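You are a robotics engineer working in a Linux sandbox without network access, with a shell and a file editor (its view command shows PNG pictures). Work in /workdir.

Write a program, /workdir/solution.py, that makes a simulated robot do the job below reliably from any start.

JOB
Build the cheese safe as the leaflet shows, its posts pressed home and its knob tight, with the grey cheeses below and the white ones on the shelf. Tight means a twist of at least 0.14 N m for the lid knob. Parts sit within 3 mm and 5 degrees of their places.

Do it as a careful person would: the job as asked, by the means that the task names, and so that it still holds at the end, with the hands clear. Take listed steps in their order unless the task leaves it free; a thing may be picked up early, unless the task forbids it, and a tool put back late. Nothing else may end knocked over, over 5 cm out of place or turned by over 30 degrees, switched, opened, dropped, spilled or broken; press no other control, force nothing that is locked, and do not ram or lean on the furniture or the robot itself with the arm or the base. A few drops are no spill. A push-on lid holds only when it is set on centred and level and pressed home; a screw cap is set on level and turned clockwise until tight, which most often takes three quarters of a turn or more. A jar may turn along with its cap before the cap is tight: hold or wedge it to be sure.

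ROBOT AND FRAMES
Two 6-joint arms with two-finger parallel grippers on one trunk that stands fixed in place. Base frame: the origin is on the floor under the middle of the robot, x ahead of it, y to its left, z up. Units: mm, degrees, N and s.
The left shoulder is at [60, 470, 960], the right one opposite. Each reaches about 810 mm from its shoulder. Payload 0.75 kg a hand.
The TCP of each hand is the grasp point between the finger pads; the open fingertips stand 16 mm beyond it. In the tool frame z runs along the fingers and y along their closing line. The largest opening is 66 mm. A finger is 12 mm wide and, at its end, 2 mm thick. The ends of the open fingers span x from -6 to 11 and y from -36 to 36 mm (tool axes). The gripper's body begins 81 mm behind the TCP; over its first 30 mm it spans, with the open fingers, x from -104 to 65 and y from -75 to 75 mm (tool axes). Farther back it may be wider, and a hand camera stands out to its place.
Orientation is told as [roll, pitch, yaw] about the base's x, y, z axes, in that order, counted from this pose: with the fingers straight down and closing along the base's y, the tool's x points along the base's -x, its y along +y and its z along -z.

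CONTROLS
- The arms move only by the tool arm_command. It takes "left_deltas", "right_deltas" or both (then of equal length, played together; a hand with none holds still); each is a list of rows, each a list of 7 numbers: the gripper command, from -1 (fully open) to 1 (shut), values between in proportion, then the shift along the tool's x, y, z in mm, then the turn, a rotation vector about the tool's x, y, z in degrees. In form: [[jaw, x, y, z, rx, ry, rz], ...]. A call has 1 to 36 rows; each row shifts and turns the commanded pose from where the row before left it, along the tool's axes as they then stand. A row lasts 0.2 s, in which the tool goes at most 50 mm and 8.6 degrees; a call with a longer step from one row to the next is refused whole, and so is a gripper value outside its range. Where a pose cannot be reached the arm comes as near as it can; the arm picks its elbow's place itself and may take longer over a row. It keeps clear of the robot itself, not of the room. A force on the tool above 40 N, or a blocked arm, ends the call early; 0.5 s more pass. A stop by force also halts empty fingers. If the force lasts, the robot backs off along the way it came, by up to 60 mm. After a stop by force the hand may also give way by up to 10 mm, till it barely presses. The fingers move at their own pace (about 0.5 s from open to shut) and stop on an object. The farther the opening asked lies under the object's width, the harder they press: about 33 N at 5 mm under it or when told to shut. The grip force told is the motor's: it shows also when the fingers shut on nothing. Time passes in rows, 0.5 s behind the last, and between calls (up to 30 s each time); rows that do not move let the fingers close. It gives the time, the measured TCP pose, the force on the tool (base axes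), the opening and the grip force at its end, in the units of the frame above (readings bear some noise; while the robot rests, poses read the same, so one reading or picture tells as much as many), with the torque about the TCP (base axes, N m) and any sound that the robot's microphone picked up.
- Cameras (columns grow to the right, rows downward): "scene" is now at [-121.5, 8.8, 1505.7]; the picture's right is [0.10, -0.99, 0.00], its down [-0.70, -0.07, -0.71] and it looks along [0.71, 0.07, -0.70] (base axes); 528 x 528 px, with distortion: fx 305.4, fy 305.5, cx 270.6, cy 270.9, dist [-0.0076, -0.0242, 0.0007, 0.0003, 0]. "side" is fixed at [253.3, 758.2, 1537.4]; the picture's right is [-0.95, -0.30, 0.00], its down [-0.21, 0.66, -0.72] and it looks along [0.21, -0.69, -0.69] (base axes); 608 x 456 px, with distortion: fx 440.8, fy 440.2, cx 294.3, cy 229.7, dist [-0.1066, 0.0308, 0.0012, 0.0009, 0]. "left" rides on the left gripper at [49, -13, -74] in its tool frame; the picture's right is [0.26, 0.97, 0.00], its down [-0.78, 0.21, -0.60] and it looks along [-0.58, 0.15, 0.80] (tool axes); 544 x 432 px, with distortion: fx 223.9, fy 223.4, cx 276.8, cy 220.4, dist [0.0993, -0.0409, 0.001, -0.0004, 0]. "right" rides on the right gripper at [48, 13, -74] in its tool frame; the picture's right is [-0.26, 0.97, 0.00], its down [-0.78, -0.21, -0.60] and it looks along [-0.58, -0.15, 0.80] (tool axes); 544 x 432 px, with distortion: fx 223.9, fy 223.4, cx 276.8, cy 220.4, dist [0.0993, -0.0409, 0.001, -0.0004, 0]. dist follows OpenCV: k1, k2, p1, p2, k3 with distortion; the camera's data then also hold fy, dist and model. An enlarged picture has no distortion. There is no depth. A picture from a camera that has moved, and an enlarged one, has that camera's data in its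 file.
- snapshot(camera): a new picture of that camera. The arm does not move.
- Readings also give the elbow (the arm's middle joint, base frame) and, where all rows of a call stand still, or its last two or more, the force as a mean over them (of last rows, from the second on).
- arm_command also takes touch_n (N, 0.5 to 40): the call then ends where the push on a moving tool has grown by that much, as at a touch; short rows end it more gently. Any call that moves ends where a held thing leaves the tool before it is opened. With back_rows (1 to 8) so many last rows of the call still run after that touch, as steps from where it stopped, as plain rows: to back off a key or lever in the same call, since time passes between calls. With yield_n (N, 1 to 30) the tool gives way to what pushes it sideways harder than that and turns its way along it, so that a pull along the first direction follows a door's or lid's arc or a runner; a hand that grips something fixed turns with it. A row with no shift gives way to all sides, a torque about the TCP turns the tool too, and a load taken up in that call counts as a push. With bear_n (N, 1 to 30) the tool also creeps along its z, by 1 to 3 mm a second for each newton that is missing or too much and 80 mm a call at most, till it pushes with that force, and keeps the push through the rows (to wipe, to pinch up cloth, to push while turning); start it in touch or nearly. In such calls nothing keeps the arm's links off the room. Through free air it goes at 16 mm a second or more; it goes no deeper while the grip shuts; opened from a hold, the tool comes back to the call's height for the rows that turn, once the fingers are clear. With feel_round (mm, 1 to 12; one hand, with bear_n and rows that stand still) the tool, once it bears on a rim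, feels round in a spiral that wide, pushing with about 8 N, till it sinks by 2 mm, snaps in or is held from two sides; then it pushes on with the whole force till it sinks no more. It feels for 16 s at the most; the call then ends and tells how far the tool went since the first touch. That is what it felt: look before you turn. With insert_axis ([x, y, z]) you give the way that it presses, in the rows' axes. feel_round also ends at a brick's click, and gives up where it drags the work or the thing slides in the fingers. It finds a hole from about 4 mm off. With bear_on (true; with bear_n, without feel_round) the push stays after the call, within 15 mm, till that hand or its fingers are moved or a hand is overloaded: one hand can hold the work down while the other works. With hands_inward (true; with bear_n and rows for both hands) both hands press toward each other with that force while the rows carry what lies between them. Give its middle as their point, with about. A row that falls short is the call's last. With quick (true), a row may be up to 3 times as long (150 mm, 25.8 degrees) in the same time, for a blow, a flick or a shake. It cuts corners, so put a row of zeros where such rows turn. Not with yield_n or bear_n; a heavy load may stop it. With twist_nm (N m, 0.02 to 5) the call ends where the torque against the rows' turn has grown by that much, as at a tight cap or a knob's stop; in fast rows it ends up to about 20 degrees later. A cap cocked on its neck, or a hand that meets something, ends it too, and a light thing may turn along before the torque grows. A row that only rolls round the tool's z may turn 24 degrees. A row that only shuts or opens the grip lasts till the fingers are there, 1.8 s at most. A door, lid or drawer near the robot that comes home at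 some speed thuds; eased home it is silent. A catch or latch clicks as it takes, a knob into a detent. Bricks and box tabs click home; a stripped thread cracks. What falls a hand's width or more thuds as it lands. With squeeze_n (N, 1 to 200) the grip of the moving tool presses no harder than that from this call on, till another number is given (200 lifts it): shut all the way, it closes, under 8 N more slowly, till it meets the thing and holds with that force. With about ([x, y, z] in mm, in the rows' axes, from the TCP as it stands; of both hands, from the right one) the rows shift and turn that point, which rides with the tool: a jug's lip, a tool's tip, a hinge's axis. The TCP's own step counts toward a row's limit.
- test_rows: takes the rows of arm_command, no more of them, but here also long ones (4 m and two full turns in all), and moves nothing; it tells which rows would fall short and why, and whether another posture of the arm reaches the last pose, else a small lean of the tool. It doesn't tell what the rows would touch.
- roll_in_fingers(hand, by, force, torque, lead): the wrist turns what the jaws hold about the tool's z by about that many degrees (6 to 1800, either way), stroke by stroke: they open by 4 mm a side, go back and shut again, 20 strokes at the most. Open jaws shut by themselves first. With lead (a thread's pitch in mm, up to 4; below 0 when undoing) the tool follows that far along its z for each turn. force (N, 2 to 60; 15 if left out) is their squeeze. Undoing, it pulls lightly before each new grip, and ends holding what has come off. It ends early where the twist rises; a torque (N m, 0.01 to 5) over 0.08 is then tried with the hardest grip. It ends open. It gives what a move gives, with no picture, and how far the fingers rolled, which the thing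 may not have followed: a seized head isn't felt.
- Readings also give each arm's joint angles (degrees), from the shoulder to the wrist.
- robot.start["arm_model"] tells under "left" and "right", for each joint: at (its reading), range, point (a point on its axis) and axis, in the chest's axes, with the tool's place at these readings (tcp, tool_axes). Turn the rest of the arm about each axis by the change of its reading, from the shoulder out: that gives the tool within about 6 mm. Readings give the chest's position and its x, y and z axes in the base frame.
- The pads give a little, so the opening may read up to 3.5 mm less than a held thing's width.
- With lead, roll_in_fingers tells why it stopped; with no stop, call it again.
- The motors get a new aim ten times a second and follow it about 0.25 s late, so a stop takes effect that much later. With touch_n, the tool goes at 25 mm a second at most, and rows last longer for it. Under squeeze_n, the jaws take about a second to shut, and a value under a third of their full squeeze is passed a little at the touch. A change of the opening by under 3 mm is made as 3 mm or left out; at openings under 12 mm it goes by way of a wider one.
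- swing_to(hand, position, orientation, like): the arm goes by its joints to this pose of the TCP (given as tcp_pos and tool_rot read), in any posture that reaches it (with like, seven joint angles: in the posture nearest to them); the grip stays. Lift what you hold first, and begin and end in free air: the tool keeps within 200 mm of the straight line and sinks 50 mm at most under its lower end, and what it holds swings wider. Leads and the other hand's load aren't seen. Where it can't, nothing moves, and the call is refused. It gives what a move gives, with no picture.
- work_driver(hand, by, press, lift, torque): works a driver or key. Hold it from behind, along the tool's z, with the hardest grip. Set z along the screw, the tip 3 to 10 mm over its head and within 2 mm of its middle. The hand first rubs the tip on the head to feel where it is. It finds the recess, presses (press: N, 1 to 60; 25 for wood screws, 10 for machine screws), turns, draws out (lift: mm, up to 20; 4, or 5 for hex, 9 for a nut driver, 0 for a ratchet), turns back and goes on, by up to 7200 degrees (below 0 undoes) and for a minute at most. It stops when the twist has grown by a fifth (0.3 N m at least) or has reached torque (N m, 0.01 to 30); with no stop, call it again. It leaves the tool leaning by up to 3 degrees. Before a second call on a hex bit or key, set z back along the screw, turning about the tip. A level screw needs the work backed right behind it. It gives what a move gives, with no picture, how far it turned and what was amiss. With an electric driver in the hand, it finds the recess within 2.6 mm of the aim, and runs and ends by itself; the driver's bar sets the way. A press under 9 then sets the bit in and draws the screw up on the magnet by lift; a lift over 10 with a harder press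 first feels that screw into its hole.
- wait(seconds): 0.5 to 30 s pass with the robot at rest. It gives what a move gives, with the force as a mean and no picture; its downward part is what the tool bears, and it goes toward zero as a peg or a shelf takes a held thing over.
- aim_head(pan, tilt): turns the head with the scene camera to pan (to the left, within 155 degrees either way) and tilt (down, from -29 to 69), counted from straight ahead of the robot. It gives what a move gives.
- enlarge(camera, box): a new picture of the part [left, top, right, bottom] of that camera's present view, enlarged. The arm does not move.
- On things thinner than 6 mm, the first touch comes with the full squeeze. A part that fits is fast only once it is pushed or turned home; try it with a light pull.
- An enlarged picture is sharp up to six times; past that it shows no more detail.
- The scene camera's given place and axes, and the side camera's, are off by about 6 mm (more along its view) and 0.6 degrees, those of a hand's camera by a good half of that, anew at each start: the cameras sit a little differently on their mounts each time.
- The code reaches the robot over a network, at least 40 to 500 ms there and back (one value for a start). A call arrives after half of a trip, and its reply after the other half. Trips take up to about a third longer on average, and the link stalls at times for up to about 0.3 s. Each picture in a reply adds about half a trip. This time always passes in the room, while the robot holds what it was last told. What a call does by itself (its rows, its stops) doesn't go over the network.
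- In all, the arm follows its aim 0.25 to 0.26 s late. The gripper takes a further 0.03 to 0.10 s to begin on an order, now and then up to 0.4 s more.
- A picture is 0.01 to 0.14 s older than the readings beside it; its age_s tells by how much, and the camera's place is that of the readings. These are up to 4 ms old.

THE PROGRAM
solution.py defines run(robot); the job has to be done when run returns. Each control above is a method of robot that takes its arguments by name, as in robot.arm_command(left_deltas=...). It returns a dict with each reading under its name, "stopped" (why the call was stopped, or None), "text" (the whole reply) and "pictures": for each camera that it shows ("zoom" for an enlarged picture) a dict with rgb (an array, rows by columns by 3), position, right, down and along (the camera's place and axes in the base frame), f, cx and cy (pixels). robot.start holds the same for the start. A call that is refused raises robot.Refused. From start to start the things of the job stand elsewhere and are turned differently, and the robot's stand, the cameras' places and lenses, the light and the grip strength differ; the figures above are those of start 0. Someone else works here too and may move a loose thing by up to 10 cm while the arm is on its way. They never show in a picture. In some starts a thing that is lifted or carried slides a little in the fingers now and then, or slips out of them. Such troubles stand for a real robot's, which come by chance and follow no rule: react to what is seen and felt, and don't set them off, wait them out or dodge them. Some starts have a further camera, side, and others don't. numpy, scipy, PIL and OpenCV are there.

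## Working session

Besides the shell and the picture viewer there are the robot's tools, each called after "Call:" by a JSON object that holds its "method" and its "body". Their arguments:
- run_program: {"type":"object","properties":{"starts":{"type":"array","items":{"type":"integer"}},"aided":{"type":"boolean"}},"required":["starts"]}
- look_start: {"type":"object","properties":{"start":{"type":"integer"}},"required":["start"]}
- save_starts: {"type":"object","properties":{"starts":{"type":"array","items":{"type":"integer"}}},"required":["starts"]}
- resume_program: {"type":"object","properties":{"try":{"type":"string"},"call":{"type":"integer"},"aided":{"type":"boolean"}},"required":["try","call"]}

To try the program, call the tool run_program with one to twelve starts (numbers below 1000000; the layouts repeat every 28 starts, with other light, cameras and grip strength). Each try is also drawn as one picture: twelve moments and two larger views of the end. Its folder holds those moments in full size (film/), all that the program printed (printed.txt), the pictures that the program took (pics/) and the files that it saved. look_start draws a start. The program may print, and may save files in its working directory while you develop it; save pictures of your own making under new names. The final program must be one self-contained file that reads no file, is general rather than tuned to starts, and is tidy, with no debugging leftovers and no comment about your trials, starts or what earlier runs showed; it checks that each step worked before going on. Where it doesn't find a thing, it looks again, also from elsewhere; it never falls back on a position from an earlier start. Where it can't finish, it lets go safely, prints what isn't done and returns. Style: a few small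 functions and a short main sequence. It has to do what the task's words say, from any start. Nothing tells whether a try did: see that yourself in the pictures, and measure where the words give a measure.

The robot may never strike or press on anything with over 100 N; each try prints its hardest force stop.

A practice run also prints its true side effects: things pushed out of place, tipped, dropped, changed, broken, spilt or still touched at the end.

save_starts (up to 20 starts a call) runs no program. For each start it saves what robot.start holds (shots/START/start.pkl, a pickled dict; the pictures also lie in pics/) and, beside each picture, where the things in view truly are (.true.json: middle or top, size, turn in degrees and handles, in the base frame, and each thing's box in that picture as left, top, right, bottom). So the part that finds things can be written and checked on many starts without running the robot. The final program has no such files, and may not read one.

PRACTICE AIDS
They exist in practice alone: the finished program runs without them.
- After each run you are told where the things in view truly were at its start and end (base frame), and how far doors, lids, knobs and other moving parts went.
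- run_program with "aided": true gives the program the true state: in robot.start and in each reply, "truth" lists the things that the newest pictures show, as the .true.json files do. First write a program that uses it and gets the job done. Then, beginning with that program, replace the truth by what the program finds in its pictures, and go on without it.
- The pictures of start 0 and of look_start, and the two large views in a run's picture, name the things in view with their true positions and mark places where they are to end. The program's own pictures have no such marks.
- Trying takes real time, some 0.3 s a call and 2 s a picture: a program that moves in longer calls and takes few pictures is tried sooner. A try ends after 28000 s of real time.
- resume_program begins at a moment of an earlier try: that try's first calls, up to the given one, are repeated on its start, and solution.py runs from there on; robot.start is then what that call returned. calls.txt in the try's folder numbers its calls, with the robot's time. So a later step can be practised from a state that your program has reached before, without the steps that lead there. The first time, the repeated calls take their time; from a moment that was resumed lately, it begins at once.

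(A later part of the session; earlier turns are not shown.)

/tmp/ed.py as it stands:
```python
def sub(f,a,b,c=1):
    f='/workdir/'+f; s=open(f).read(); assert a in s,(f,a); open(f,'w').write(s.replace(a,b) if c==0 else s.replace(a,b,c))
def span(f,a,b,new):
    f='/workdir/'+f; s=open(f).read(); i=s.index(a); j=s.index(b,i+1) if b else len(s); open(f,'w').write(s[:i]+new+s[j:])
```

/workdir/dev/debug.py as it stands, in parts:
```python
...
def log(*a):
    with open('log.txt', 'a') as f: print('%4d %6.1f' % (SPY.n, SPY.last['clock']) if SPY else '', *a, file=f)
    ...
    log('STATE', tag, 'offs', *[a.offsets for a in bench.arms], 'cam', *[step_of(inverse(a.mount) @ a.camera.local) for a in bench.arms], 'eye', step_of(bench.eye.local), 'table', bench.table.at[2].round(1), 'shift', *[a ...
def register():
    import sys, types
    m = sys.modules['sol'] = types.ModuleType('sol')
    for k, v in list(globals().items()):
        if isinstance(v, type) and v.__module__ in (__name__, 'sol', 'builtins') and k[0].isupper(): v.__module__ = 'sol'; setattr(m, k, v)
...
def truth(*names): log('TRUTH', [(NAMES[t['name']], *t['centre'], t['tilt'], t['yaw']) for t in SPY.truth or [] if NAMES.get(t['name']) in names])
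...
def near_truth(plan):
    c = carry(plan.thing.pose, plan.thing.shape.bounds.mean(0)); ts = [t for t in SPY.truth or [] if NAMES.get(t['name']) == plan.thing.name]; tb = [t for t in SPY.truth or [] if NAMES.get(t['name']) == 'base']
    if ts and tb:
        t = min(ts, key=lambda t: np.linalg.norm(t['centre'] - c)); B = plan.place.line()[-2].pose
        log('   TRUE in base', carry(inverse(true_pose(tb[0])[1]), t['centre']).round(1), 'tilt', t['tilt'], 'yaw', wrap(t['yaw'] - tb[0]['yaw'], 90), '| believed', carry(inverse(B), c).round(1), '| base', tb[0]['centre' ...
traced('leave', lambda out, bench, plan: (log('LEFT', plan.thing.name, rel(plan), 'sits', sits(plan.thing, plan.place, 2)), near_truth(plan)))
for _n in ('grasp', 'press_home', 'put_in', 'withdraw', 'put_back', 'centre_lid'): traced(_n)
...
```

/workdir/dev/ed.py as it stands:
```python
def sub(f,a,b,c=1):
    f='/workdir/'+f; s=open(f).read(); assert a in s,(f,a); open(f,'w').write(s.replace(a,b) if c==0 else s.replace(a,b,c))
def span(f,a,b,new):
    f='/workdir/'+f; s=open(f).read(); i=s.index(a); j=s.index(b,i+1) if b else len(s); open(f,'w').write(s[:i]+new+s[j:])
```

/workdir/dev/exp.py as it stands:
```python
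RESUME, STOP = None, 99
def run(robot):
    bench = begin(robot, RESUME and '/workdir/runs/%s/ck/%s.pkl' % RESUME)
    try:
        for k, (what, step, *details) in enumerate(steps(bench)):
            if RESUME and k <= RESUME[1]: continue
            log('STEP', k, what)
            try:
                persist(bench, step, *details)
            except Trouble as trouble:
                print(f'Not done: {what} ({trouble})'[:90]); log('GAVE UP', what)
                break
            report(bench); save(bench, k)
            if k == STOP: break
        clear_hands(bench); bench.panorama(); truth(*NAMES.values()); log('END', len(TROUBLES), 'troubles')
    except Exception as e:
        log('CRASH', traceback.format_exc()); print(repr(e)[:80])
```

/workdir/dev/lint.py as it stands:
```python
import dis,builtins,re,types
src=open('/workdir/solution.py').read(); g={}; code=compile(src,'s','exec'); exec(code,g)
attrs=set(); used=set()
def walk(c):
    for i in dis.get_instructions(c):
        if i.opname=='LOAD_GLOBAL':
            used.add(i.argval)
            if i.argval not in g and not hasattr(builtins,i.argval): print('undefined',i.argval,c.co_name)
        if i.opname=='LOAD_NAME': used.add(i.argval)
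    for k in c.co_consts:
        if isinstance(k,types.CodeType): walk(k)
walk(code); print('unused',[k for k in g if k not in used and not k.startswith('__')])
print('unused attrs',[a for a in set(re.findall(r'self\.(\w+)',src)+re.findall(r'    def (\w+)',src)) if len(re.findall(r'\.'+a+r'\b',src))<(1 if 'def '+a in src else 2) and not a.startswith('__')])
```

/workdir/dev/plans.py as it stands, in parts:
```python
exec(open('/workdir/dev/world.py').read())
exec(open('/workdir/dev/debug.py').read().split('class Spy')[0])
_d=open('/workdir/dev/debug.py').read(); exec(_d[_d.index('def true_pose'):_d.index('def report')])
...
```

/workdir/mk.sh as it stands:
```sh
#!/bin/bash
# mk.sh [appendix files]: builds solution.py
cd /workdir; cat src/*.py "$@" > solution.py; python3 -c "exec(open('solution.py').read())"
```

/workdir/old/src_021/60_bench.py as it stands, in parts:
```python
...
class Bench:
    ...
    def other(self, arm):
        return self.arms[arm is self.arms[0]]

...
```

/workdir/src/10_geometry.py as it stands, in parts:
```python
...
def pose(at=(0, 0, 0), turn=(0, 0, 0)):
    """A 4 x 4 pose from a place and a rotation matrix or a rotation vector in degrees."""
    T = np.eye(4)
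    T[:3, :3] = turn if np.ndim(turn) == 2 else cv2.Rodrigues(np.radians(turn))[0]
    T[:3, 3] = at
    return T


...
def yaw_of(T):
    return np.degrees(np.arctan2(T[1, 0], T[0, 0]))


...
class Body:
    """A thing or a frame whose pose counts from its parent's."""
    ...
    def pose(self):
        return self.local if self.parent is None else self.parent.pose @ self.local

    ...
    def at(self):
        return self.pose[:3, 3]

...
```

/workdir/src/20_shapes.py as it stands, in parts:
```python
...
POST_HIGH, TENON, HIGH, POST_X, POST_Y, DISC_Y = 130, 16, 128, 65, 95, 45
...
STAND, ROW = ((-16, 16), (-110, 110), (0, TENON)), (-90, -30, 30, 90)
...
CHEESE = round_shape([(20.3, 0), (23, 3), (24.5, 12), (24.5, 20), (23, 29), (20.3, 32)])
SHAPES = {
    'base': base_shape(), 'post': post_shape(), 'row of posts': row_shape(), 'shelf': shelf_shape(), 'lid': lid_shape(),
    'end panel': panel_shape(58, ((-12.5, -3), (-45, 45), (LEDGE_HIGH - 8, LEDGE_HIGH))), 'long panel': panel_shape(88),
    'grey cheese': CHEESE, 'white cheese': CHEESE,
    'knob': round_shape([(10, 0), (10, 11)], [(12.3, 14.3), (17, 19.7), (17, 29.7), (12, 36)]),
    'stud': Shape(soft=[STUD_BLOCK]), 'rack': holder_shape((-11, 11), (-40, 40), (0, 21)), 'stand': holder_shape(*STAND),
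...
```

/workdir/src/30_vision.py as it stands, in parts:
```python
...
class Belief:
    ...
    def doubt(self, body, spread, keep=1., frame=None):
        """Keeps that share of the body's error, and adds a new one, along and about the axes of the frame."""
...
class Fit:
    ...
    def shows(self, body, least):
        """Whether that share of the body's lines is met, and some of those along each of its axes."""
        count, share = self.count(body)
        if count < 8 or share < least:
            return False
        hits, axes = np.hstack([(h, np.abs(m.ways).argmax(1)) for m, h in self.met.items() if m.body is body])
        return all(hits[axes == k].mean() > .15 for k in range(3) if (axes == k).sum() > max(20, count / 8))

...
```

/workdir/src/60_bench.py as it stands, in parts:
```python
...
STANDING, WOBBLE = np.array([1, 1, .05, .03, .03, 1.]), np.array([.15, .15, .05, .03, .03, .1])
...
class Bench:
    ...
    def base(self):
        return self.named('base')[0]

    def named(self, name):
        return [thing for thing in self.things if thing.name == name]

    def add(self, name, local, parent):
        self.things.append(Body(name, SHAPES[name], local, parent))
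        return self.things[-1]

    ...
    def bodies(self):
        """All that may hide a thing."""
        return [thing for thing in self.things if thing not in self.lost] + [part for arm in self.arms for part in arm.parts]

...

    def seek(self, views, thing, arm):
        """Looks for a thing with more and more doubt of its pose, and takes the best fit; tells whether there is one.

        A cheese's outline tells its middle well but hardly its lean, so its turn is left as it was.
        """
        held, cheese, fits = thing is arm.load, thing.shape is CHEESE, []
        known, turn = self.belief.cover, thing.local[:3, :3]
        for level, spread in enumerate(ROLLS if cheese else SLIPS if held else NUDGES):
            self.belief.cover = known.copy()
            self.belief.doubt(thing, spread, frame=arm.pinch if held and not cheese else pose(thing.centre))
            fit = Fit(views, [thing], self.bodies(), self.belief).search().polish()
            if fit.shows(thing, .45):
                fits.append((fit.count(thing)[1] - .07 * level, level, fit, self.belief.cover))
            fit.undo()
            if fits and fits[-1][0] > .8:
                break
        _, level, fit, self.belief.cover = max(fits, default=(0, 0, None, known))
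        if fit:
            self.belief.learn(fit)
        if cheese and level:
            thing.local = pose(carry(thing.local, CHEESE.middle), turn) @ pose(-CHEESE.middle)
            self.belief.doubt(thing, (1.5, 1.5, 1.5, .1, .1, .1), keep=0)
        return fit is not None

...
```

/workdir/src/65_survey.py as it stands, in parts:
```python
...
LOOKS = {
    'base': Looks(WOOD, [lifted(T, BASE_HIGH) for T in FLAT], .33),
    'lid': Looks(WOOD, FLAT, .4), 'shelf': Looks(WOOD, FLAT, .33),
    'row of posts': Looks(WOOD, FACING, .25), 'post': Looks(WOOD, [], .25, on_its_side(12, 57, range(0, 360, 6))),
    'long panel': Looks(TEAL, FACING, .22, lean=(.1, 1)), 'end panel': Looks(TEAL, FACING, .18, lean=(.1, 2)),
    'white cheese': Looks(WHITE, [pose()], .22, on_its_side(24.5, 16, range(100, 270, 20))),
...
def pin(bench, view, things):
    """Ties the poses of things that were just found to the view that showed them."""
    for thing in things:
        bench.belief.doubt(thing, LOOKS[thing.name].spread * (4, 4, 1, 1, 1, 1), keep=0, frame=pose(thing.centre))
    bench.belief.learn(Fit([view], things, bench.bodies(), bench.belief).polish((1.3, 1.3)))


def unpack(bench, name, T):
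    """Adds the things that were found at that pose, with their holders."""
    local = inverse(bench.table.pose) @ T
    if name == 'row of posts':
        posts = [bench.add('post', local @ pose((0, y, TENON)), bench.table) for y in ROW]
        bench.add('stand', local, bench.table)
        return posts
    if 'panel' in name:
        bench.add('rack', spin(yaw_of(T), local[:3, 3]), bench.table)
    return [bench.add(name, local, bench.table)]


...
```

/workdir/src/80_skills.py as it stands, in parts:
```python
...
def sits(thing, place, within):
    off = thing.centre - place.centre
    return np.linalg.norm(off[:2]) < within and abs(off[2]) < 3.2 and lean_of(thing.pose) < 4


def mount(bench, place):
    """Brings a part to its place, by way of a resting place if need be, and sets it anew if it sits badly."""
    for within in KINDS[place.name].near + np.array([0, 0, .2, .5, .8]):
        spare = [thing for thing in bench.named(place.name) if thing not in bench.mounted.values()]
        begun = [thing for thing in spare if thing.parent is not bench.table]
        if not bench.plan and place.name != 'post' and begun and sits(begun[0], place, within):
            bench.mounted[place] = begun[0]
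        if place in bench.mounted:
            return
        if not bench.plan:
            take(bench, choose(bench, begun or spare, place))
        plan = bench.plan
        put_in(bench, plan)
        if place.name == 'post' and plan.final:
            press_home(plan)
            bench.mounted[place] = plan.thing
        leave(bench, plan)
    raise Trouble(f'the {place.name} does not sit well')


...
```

```bash
cd /workdir && python3 - <<'E'
import sys; sys.path.insert(0,'dev')
from ed import *
sub('src/65_survey.py','''    """Ties the poses of things that were just found to the view that showed them."""
    for thing in things:
        bench.belief.doubt(thing, LOOKS[thing.name].spread * (4, 4, 1, 1, 1, 1), keep=0, frame=pose(thing.centre))
''','''    """Ties the poses of things that were just found to the view that showed them. A row of posts moves as a whole."""
    for thing in things:
        whole = thing.parent if thing.parent.name == 'row of posts' else thing
        bench.belief.doubt(thing, STANDING * 2, keep=0)
        bench.belief.doubt(whole, LOOKS[whole.name].spread * (4, 4, 1, 1, 1, 1), keep=0, frame=pose(whole.centre))
''')
sub('src/65_survey.py','''    """Adds the things that were found at that pose, with their holders."""''','''    """Adds the things that were found at that pose, with their holders. The posts tell where their stand is."""''')
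sub('src/65_survey.py','''        posts = [bench.add('post', local @ pose((0, y, TENON)), bench.table) for y in ROW]
        bench.add('stand', local, bench.table)
        return posts
''','''        row = Body(name, SHAPES[name], local, bench.table)
        bench.add('stand', np.eye(4), row)
        return [bench.add('post', pose((0, y, TENON)), row) for y in ROW]
''')
sub('src/80_skills.py',"if thing.parent is not bench.table]","if thing.parent in bench.things]")
sub('src/60_bench.py','''            if fit.shows(thing, .45):
''','''            if fit.shows(thing, .45) and not (cheese and self.mistaken(thing)):
''')
sub('src/60_bench.py','''    def seek(self, views, thing, arm):
''','''    def mistaken(self, cheese):
        """Whether a cheese has been fitted onto another one."""
        others = [body for body in self.bodies() if body.shape is CHEESE and body is not cheese]
        return any(np.linalg.norm(other.centre - cheese.centre) < 25 for other in others)

    def seek(self, views, thing, arm):
''')
E
grep -n "\.parent\b" src/*.py | grep -v "^src/10" | cut -c1-190; sed -n '/^class Marks/,/^class Belief/p' src/30_vision.py | head -70; grep -n "def fake" -A22 dev/plans.py
```

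```text
src/65_survey.py:109:        cheese.put(best[1], cheese.parent)
src/65_survey.py:162:        whole = thing.parent if thing.parent.name == 'row of posts' else thing
src/70_kinds.py:69:        self.thing, self.origin = thing, Body(thing.name, thing.shape, thing.local, thing.parent)
src/70_kinds.py:81:                self.place = Body(place.name, place.shape, place.local @ spin(last - first), place.parent)
src/70_kinds.py:113:            spot = Body(place.name, place.shape, local, place.parent)
src/70_kinds.py:152:        first, home = Plan(bench, thing, spot, most=cost), (thing.local, thing.parent)
src/70_kinds.py:153:        thing.local, thing.parent = spot.local, spot.parent
src/70_kinds.py:155:        thing.local, thing.parent = home
src/70_kinds.py:156:        if first.arm and second.arm and thing.parent is not spot.parent:
src/80_skills.py:111:        bench.belief.doubt(plan.place.parent, LID_PLAY)
src/80_skills.py:159:    bench.hand_over(thing, plan.place.parent, plan.kind.play, plan.place.local)
src/80_skills.py:165:        bench.hand_over(thing, plan.place.parent, LID_SEAT, plan.place.local)
src/80_skills.py:178:        begun = [thing for thing in spare if thing.parent in bench.things]
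src/80_skills.py:368:    bench.hand_over(lid, seat.parent, LID_SEAT, seated)
class Marks:
    """The points on a body's lines that a view should show."""

    def __init__(self, view, body, bodies, gap=7, most=220):
        self.view, self.body = view, body
        own, ways = body.shape.lines(carry(inverse(body.pose), view.at))
        pixels, p = view.project(carry(body.pose, own))
        keep = np.nonzero((p[:, 2] > 15) & ((pixels > 6) & (pixels < view.size - 7)).all(1))[0]
        keep = keep[np.sort(np.unique(pixels[keep] // gap @ [1, 1000], return_index=True)[1])]
        keep = keep[np.linspace(0, len(keep) - 1, min(len(keep), 3 * most)).astype(int)]
        keep = keep[~hidden(view.at, carry(body.pose, own[keep]), [b for b in bodies if b is not body and view.may_show(b)])]
        keep = keep[np.linspace(0, len(keep) - 1, min(len(keep), most)).astype(int)]
        self.own, self.ways = own[keep], ways[keep]

    def linear(self, free):
        """Pixels, edge normals, and the pixels' rates with the free bodies' shifts and turns."""
        points = carry(self.body.pose, self.own)
        flow = self.view.flow(points)
        way = unit(np.einsum('nij,nj->ni', flow, self.ways @ self.body.pose[:3, :3].T))
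        rates = np.zeros((len(points), 2, 6 * len(free)))
        for k, body in enumerate(free):
            sign = (body in self.body.line()) - (body in self.view.line())
            if sign:
                axes = body.pose[:3, :3]
                turns = np.cross(axes.T, (points - body.at)[:, None]).transpose(0, 2, 1)
                rates[:, :, 6 * k:6 * k + 6] = sign * np.concatenate([flow @ axes, flow @ np.radians(turns)], 2)
        return self.view.project(points)[0], np.c_[-way[:, 1], way[:, 0]], rates


class Belief:
14:def fake(st):
15-    bench=Bench(FakeRobot(st)); bench.table.local=pose((0,0,784))
16-    for t in truths(st):
17-        n,T=true_pose(t)
18-        if n:
19-            if 'cheese' in n: T[2,3]=784
20-            b=bench.add(n,pose((0,0,-784))@T,bench.table)
21-            if 'panel' in n: bench.add('rack',spin(0,(*b.at[:2],0)),bench.table)
22-    bench.add('stand',spin(0,(*np.mean([p.at[:2] for p in bench.named('post')],0),0)),bench.table)
23-    for a in bench.arms: a.stand_at(a.chain.tool(PARK))
24-    return bench
25-def tell(p,t):
26-    if not hasattr(p,'arm'): return print('  ',p.thing.name,'NONE','%.1fs'%t)
27-    T,U=p.thing.pose@p.pick,lifted(p.place.pose@p.grip,p.slide)
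28-    print('  ',p.thing.name,p.arm.name[0],'cost %.1f'%p.cost,'grip',p.grip[:3,3].round(),'tilt %.0f'%(180-lean_of(T)),'roll',180*int(T[2,0]>0),'head',*['%.0f'%np.degrees(np.arctan2(X[1,2],X[0,2])) for X in (T,U)],'spare',*['%.0f'%p.arm.chain.spare(X) for X in (T,U,lifted(U,p.kind.rim+HOVER-p.slide))],'slide %.0f'%p.slide,'%.1fs'%t)
29-def study(st,posts=False,way=42):
30-    b=fake(st); base=b.base; print('start',st,'y0',base.at[1],len(b.things))
31-    def do(name,local,parent):
32-        t=time.time(); T=[x for x in b.named(name) if x.parent is b.table]; P=Body(name,SHAPES[name],local,parent); p=choose(b,T,P); tell(p,time.time()-t)
33-        if not p.final: p.thing.local,p.thing.parent=p.place.local,p.place.parent; p=choose(b,[p.thing],P); print("      then",end=""); tell(p,0)
34-        p.thing.local,p.thing.parent=local,parent; return p.thing
35-    for c,p in zip(CORNERS,b.named('post')):
36-        if posts: do('post',pose(c),base)
```

```bash
cd /workdir && sed -i 's/^RESUME, STOP = .*/RESUME, STOP = None, 7/' dev/exp.py && python3 - <<'E'
import sys; sys.path.insert(0,'dev')
from ed import *
sub('dev/debug.py',"def register():","""    log('STAND', bench.named('stand')[0].at.round(1), 'yaw %.1f' % yaw_of(bench.named('stand')[0].pose), 'base', bench.base.at.round(1)); truth('base')
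def register():""")
sub('dev/debug.py',"sits(plan.thing, plan.place, 2)), near_truth(plan)))","sits(plan.thing, plan.place, 2)), near_truth(plan), plan.final or (log('RELAYED to', plan.place.local[:3, 3]), truth(plan.thing.name))))")
E
./mk.sh dev/debug.py dev/exp.py && python3 dev/lint.py
```

```text
unused ['run', 'LOG']
unused attrs ['wrapper', 'call', 'worth', 'clear', 'part']
```

Call:
{"method": "run_program", "body": {"starts": [296,286,302], "aided": true}}

```text
start 296: the program ran to its end; ended at 928 s after 457 calls; force stops 0; side effects: none; picture: runs/041_start296/film.png
truly, at the start (base frame, mm): cheese safe base middle [560.0, -20.0, 805.0], turned -90.0 degrees; end panel middle [596.0, 200.0, 848.0], turned -90.0 degrees; long panel middle [665.0, 230.0, 848.0], turned -90.0 degrees; end panel middle [596.0, -240.0, 848.0], turned -90.0 degrees; long panel middle [665.0, -270.0, 848.0], turned -90.0 degrees; slatted shelf middle [475.0, 345.0, 805.0], turned 0.0 degrees; grey goat cheese middle [510.0, 150.0, 800.0], turned -90.0 degrees; grey goat cheese middle [387.0, 250.0, 800.0], turned -96.0 degrees; white goat cheese middle [388.0, 129.0, 800.0], turned 92.0 degrees; white goat cheese middle [510.0, 235.0, 800.0], turned -90.0 degrees; cheese safe lid middle [450.0, -294.0, 797.0], turned -81.0 degrees; corner post middle [405.0, 70.0, 857.0], turned 180.0 degrees; corner post middle [405.0, 10.0, 857.0], turned 180.0 degrees; corner post middle [405.0, -50.0, 857.0], turned 180.0 degrees; corner post middle [405.0, -110.0, 857.0], turned 180.0 degrees; lid knob middle [615.0, -393.0, 802.0], turned 6.0 degrees
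truly, at the end (base frame, mm): cheese safe base middle [527.0, -28.0, 805.0], turned -103.0 degrees; end panel middle [596.0, 200.0, 848.0], turned -90.0 degrees; long panel middle [665.0, 230.0, 848.0], turned -90.0 degrees; end panel middle [596.0, -240.0, 848.0], turned -90.0 degrees; long panel middle [665.0, -270.0, 848.0], turned -90.0 degrees; slatted shelf middle [475.0, 345.0, 805.0], turned 0.0 degrees; grey goat cheese middle [539.0, 16.0, 842.0], turned 36.0 degrees; grey goat cheese middle [517.0, -71.0, 842.0], turned 179.0 degrees; white goat cheese middle [388.0, 129.0, 800.0], turned 92.0 degrees; white goat cheese middle [510.0, 235.0, 800.0], turned -90.0 degrees; cheese safe lid middle [450.0, -294.0, 797.0], turned -81.0 degrees; corner post middle [612.0, 50.0, 883.0], turned -103.0 degrees; corner post middle [486.0, 79.0, 883.0], turned -103.0 degrees; corner post middle [442.0, -106.0, 883.0], turned 75.0 degrees; corner post middle [569.0, -135.0, 883.0], turned 77.0 degrees; lid knob middle [615.0, -393.0, 802.0], turned 6.0 degrees

start 286: the program ran to its end; ended at 923 s after 441 calls; force stops 0; side effects: none; picture: runs/041_start286/film.png
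truly, at the start (base frame, mm): cheese safe base middle [560.0, -20.0, 805.0], turned -90.0 degrees; end panel middle [596.0, 200.0, 848.0], turned -90.0 degrees; long panel middle [665.0, 230.0, 848.0], turned -90.0 degrees; end panel middle [596.0, -240.0, 848.0], turned -90.0 degrees; long panel middle [665.0, -270.0, 848.0], turned -90.0 degrees; slatted shelf middle [475.0, 345.0, 805.0], turned 0.0 degrees; grey goat cheese middle [510.0, 150.0, 800.0], turned -90.0 degrees; grey goat cheese middle [443.0, 237.0, 800.0], turned -90.0 degrees; white goat cheese middle [412.0, 133.0, 800.0], turned 126.0 degrees; white goat cheese middle [510.0, 235.0, 800.0], turned -90.0 degrees; cheese safe lid middle [459.0, -396.0, 797.0], turned -100.0 degrees; corner post middle [405.0, 70.0, 857.0], turned 180.0 degrees; corner post middle [405.0, 10.0, 857.0], turned 180.0 degrees; corner post middle [405.0, -50.0, 857.0], turned 180.0 degrees; corner post middle [405.0, -110.0, 857.0], turned 180.0 degrees; lid knob middle [595.0, -448.0, 802.0], turned 90.0 degrees
truly, at the end (base frame, mm): cheese safe base middle [528.0, -30.0, 805.0], turned -103.0 degrees; end panel middle [597.0, 200.0, 848.0], turned -90.0 degrees; long panel middle [665.0, 230.0, 848.0], turned -90.0 degrees; end panel middle [597.0, -240.0, 848.0], turned -90.0 degrees; long panel middle [665.0, -270.0, 848.0], turned -90.0 degrees; slatted shelf middle [475.0, 345.0, 805.0], turned 0.0 degrees; grey goat cheese middle [538.0, 14.0, 842.0], turned 38.0 degrees; grey goat cheese middle [517.0, -74.0, 842.0], turned -144.0 degrees; white goat cheese middle [412.0, 133.0, 800.0], turned 126.0 degrees; white goat cheese middle [510.0, 235.0, 800.0], turned -90.0 degrees; cheese safe lid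 middle [459.0, -396.0, 797.0], turned -100.0 degrees; corner post middle [612.0, 48.0, 883.0], turned -103.0 degrees; corner post middle [486.0, 77.0, 883.0], turned -103.0 degrees; corner post middle [443.0, -108.0, 883.0], turned 76.0 degrees; corner post middle [570.0, -137.0, 883.0], turned 77.0 degrees; lid knob middle [595.0, -448.0, 802.0], turned 90.0 degrees

start 302: the program ran to its end; ended at 798 s after 501 calls; force stops 0; side effects: none; picture: runs/041_start302/film.png
truly, at the start (base frame, mm): cheese safe base middle [560.0, -70.0, 805.0], turned -90.0 degrees; end panel middle [596.0, 150.0, 848.0], turned -90.0 degrees; long panel middle [665.0, 180.0, 848.0], turned -90.0 degrees; end panel middle [596.0, -290.0, 848.0], turned -90.0 degrees; long panel middle [665.0, -320.0, 848.0], turned -90.0 degrees; slatted shelf middle [475.0, 295.0, 805.0], turned 0.0 degrees; grey goat cheese middle [510.0, 100.0, 800.0], turned -90.0 degrees; grey goat cheese middle [373.0, 168.0, 800.0], turned 168.0 degrees; white goat cheese middle [422.0, 100.0, 800.0], turned -90.0 degrees; white goat cheese middle [516.0, 205.0, 800.0], turned -84.0 degrees; cheese safe lid middle [431.0, -407.0, 797.0], turned 85.0 degrees; corner post middle [405.0, 20.0, 857.0], turned 180.0 degrees; corner post middle [405.0, -40.0, 857.0], turned 180.0 degrees; corner post middle [405.0, -100.0, 857.0], turned 180.0 degrees; corner post middle [405.0, -160.0, 857.0], turned 180.0 degrees; lid knob middle [571.0, -417.0, 802.0], turned -69.0 degrees
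truly, at the end (base frame, mm): cheese safe base middle [520.0, -59.0, 805.0], turned -98.0 degrees; end panel middle [596.0, 150.0, 848.0], turned -90.0 degrees; long panel middle [665.0, 180.0, 848.0], turned -90.0 degrees; end panel middle [596.0, -290.0, 848.0], turned -90.0 degrees; long panel middle [665.0, -320.0, 848.0], turned -90.0 degrees; slatted shelf middle [475.0, 295.0, 805.0], turned 0.0 degrees; grey goat cheese middle [526.0, -14.0, 842.0], turned 32.0 degrees; grey goat cheese middle [514.0, -105.0, 842.0], turned 110.0 degrees; white goat cheese middle [422.0, 100.0, 800.0], turned -90.0 degrees; white goat cheese middle [516.0, 205.0, 800.0], turned -84.0 degrees; cheese safe lid middle [431.0, -407.0, 797.0], turned 85.0 degrees; corner post middle [598.0, 26.0, 883.0], turned -98.0 degrees; corner post middle [469.0, 44.0, 883.0], turned 172.0 degrees; corner post middle [443.0, -144.0, 883.0], turned 82.0 degrees; corner post middle [571.0, -162.0, 883.0], turned 82.0 degrees; lid knob middle [571.0, -417.0, 802.0], turned -69.0 degrees
```

```bash
cd /workdir; for s in 296 286 302; do echo == $s; grep -E "STAND|RELAY|TROUBLE|PLAN|END|CRASH" -A0 runs/041_start$s/log.txt | grep -v "^--" | cut -c1-150; grep -A1 RELAYED runs/041_start$s/log.txt | tail -1 | cut -c1-200; done
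```

```text
== 296
  34  124.2 STAND [402.  -19.4 783.3] yaw -0.2 base [557.3 -19.2 825.3]
  34  124.2 PLAN post left final cost 1.7 grip [ 0.    4.96 84.4 ] tilt 60 roll 180 head -90 -0 spare 197 53 slide 0
  81  204.9 STAND [404.2 -21.4 783.1] yaw -0.5 base [559.6 -22.2 825.3]
  81  204.9 PLAN post right final cost 1.5 grip [ 0.   -4.99 60.27] tilt 50 roll 180 head 90 -0 spare 208 65 slide 0
 133  301.3 STAND [404.  -21.9 783.6] yaw -0.6 base [558.9 -23.4 826.1]
 133  301.3 PLAN post left final cost 1.4 grip [ 0.    4.99 60.27] tilt 50 roll 180 head -91 -1 spare 144 121 slide 0
 197  408.8 STAND [403.9 -22.3 783.7] yaw -0.6 base [558.6 -23.7 826.2]
 197  408.8 PLAN post right final cost 1.4 grip [ 0.   -4.96 59.4 ] tilt 60 roll 180 head 89 -1 spare 189 169 slide 0
 254  508.6 STAND [403.7 -22.5 783.7] yaw -0.6 base [558.6 -24.1 826. ]
 286  574.7 STAND [403.8 -22.5 783.9] yaw -0.7 base [526.3 -31.2 826.4]
 286  574.7 PLAN grey cheese left final cost 5.7 grip [-0.45 -0.26 23.21] tilt 52 roll 0 head 31 -53 spare 247 53 slide 0
 330  661.1 STAND [404.  -22.9 784.2] yaw -0.7 base [526.4 -31.9 826.7]
 330  661.1 PLAN grey cheese left RELAY cost 1.3 grip [-0.73  4.13 19.66] tilt 36 roll 180 head -80 -21 spare 131 102 slide 0
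 380  766.0 RELAYED to [-4.  0. 16.]
 380  766.0 PLAN grey cheese right final cost 1.8 grip [-2.73  3.25 19.07] tilt 44 roll 180 head 9 76 spare 140 45 slide 0
 445  893.2 STAND [404.1 -23.3 784.3] yaw -0.7 base [526.4 -32.  826.8]
 457  925.1 END 0 troubles
 380  766.0 TRUTH [('grey cheese', 401.0, -21.0, 815.0, 0, -31.0), ('grey cheese', 517.0, -71.0, 842.0, 0, 179.0)]
== 286
  33  119.4 STAND [410.1 -22.  784.7] yaw -0.3 base [566.1 -22.5 826.7]
  33  119.4 PLAN post left final cost 1.7 grip [ 0.    4.96 84.4 ] tilt 60 roll 180 head -90 -0 spare 188 45 slide 0
  87  213.5 STAND [409.  -20.5 784.8] yaw -0.4 base [564.  -21.7 827.1]
  87  213.5 PLAN post right final cost 1.5 grip [ 0.   -4.99 60.27] tilt 50 roll 180 head 90 -1 spare 203 62 slide 0
 141  313.5 STAND [408.1 -20.7 785.4] yaw -0.4 base [563.8 -22.2 827.9]
 141  313.5 PLAN post left final cost 1.4 grip [ 0.    4.99 60.27] tilt 50 roll 180 head -90 -1 spare 142 118 slide 0
 194  413.8 STAND [408.2 -20.9 785.2] yaw -0.3 base [563.9 -22.4 827.8]
 194  413.8 PLAN post right final cost 1.4 grip [ 0.   -4.96 59.4 ] tilt 60 roll 180 head 89 -1 spare 186 165 slide 0
 244  508.6 STAND [408.2 -21.  784.9] yaw -0.3 base [564.2 -22.5 827.1]
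 278  578.6 STAND [408.2 -20.9 785.1] yaw -0.3 base [530.9 -32.2 827.6]
 278  578.6 PLAN grey cheese left final cost 5.6 grip [-0.52  0.   23.21] tilt 52 roll 0 head 0 -53 spare 276 49 slide 0
 320  663.2 STAND [408.1 -20.9 785. ] yaw -0.3 base [530.2 -32.4 827.7]
 320  663.2 PLAN grey cheese left RELAY cost 1.4 grip [-0.73  4.13 19.66] tilt 36 roll 180 head -81 -20 spare 126 101 slide 0
 360  755.4 RELAYED to [-4.  0. 16.]
 360  755.4 PLAN grey cheese right final cost 1.8 grip [-2.73  3.25 19.07] tilt 44 roll 180 head 10 77 spare 136 42 slide 0
 429  887.7 STAND [408.  -21.1 784.6] yaw -0.3 base [530.5 -32.3 827.1]
 441  919.9 END 0 troubles
 360  755.4 TRUTH [('grey cheese', 401.0, -21.0, 815.0, 0, -30.0), ('grey cheese', 517.0, -74.0, 842.0, 0, -144.0)]
== 302
  33  113.4 STAND [404.5 -79.6 783. ] yaw -0.7 base [559.8 -80.4 825. ]
  33  113.4 PLAN post left final cost 3.3 grip [  0.     4.78 108.55] tilt 70 roll 180 head -91 -0 spare 168 16 slide 0
  98  199.8 STAND [404.3 -76.8 783.3] yaw -0.6 base [558.9 -77.7 825.4]
  98  199.8 PLAN post right final cost 1.4 grip [ 0.   -4.99 60.27] tilt 50 roll 180 head 89 -0 spare 235 100 slide 0
 155  285.5 STAND [405.1 -76.7 783.7] yaw -0.5 base [559.3 -77.6 826.1]
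 155  285.5 PLAN post left final cost 1.5 grip [ 0.    4.99 60.27] tilt 50 roll 180 head -90 -90 spare 107 78 slide 0
 217  359.6 STAND [405.6 -76.  784. ] yaw -0.6 base [560.5 -77.3 826.6]
 217  359.6 PLAN post right final cost 1.3 grip [ 0.   -4.96 59.4 ] tilt 60 roll 180 head 89 -0 spare 217 211 slide 0
 272  441.7 STAND [405.8 -75.8 784.1] yaw -0.6 base [560.6 -77.2 826.5]
 303  498.1 STAND [406.  -75.4 784.2] yaw -0.6 base [520.8 -64.8 826.9]
 303  498.1 PLAN grey cheese left final cost 5.7 grip [-0.51 -0.09 23.21] tilt 52 roll 0 head 10 -48 spare 232 27 slide 0
 366  580.5 STAND [405.9 -75.1 784.3] yaw -0.7 base [520.8 -64.9 827.1]
 366  580.5 PLAN grey cheese left RELAY cost 1.4 grip [-0.73  4.13 19.66] tilt 36 roll 180 head -79 -21 spare 105 108 slide 0
 417  661.7 RELAYED to [-4. 60. 16.]
 417  661.7 PLAN grey cheese right final cost 1.6 grip [-3.21  2.69 19.66] tilt 36 roll 180 head 19 82 spare 131 46 slide 0
 487  767.6 STAND [406.3 -74.9 784.4] yaw -0.8 base [521.3 -64.4 826.7]
 501  797.7 END 0 troubles
 417  661.7 TRUTH [('grey cheese', 403.0, -10.0, 815.0, 0, -31.0), ('grey cheese', 514.0, -105.0, 842.0, 0, 110.0)]
```

```bash
cd /workdir && sed -i 's/^RESUME, STOP = .*/RESUME, STOP = None, 99/' dev/exp.py && ./mk.sh && python3 dev/lint.py; cp solution.py old/solution_042.py; rm -rf old/src_042; cp -r src old/src_042; diff old/solution_040.py solution.py; md5sum solution.py; grep -nE "open\(|pickle|truth|print\(|log\(" solution.py; awk 'length>125' solution.py | wc -l; df -h /workdir | tail -1
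```

```text
unused ['run']
unused attrs ['part', 'worth', 'clear']
987a988,992
>     def mistaken(self, cheese):
>         """Whether a cheese has been fitted onto another one."""
>         others = [body for body in self.bodies() if body.shape is CHEESE and body is not cheese]
>         return any(np.linalg.norm(other.centre - cheese.centre) < 25 for other in others)
> 
999c1004
<             if fit.shows(thing, .45):
---
>             if fit.shows(thing, .45) and not (cheese and self.mistaken(thing)):
1260c1265
<     """Ties the poses of things that were just found to the view that showed them."""
---
>     """Ties the poses of things that were just found to the view that showed them. A row of posts moves as a whole."""
1262c1267,1269
<         bench.belief.doubt(thing, LOOKS[thing.name].spread * (4, 4, 1, 1, 1, 1), keep=0, frame=pose(thing.centre))
---
>         whole = thing.parent if thing.parent.name == 'row of posts' else thing
>         bench.belief.doubt(thing, STANDING * 2, keep=0)
>         bench.belief.doubt(whole, LOOKS[whole.name].spread * (4, 4, 1, 1, 1, 1), keep=0, frame=pose(whole.centre))
1267c1274
<     """Adds the things that were found at that pose, with their holders."""
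---
>     """Adds the things that were found at that pose, with their holders. The posts tell where their stand is."""
1270,1272c1277,1279
<         posts = [bench.add('post', local @ pose((0, y, TENON)), bench.table) for y in ROW]
<         bench.add('stand', local, bench.table)
<         return posts
---
>         row = Body(name, SHAPES[name], local, bench.table)
>         bench.add('stand', np.eye(4), row)
>         return [bench.add('post', pose((0, y, TENON)), row) for y in ROW]
1664c1671
<         begun = [thing for thing in spare if thing.parent is not bench.table]
---
>         begun = [thing for thing in spare if thing.parent in bench.things]
4a2268d7cd0873fdb7f2ac27428d1791  solution.py
1977:            print(f'Not done: {what} and all that follows ({trouble}).')
0
/dev/vda        252G   18G   64G  22% /
```

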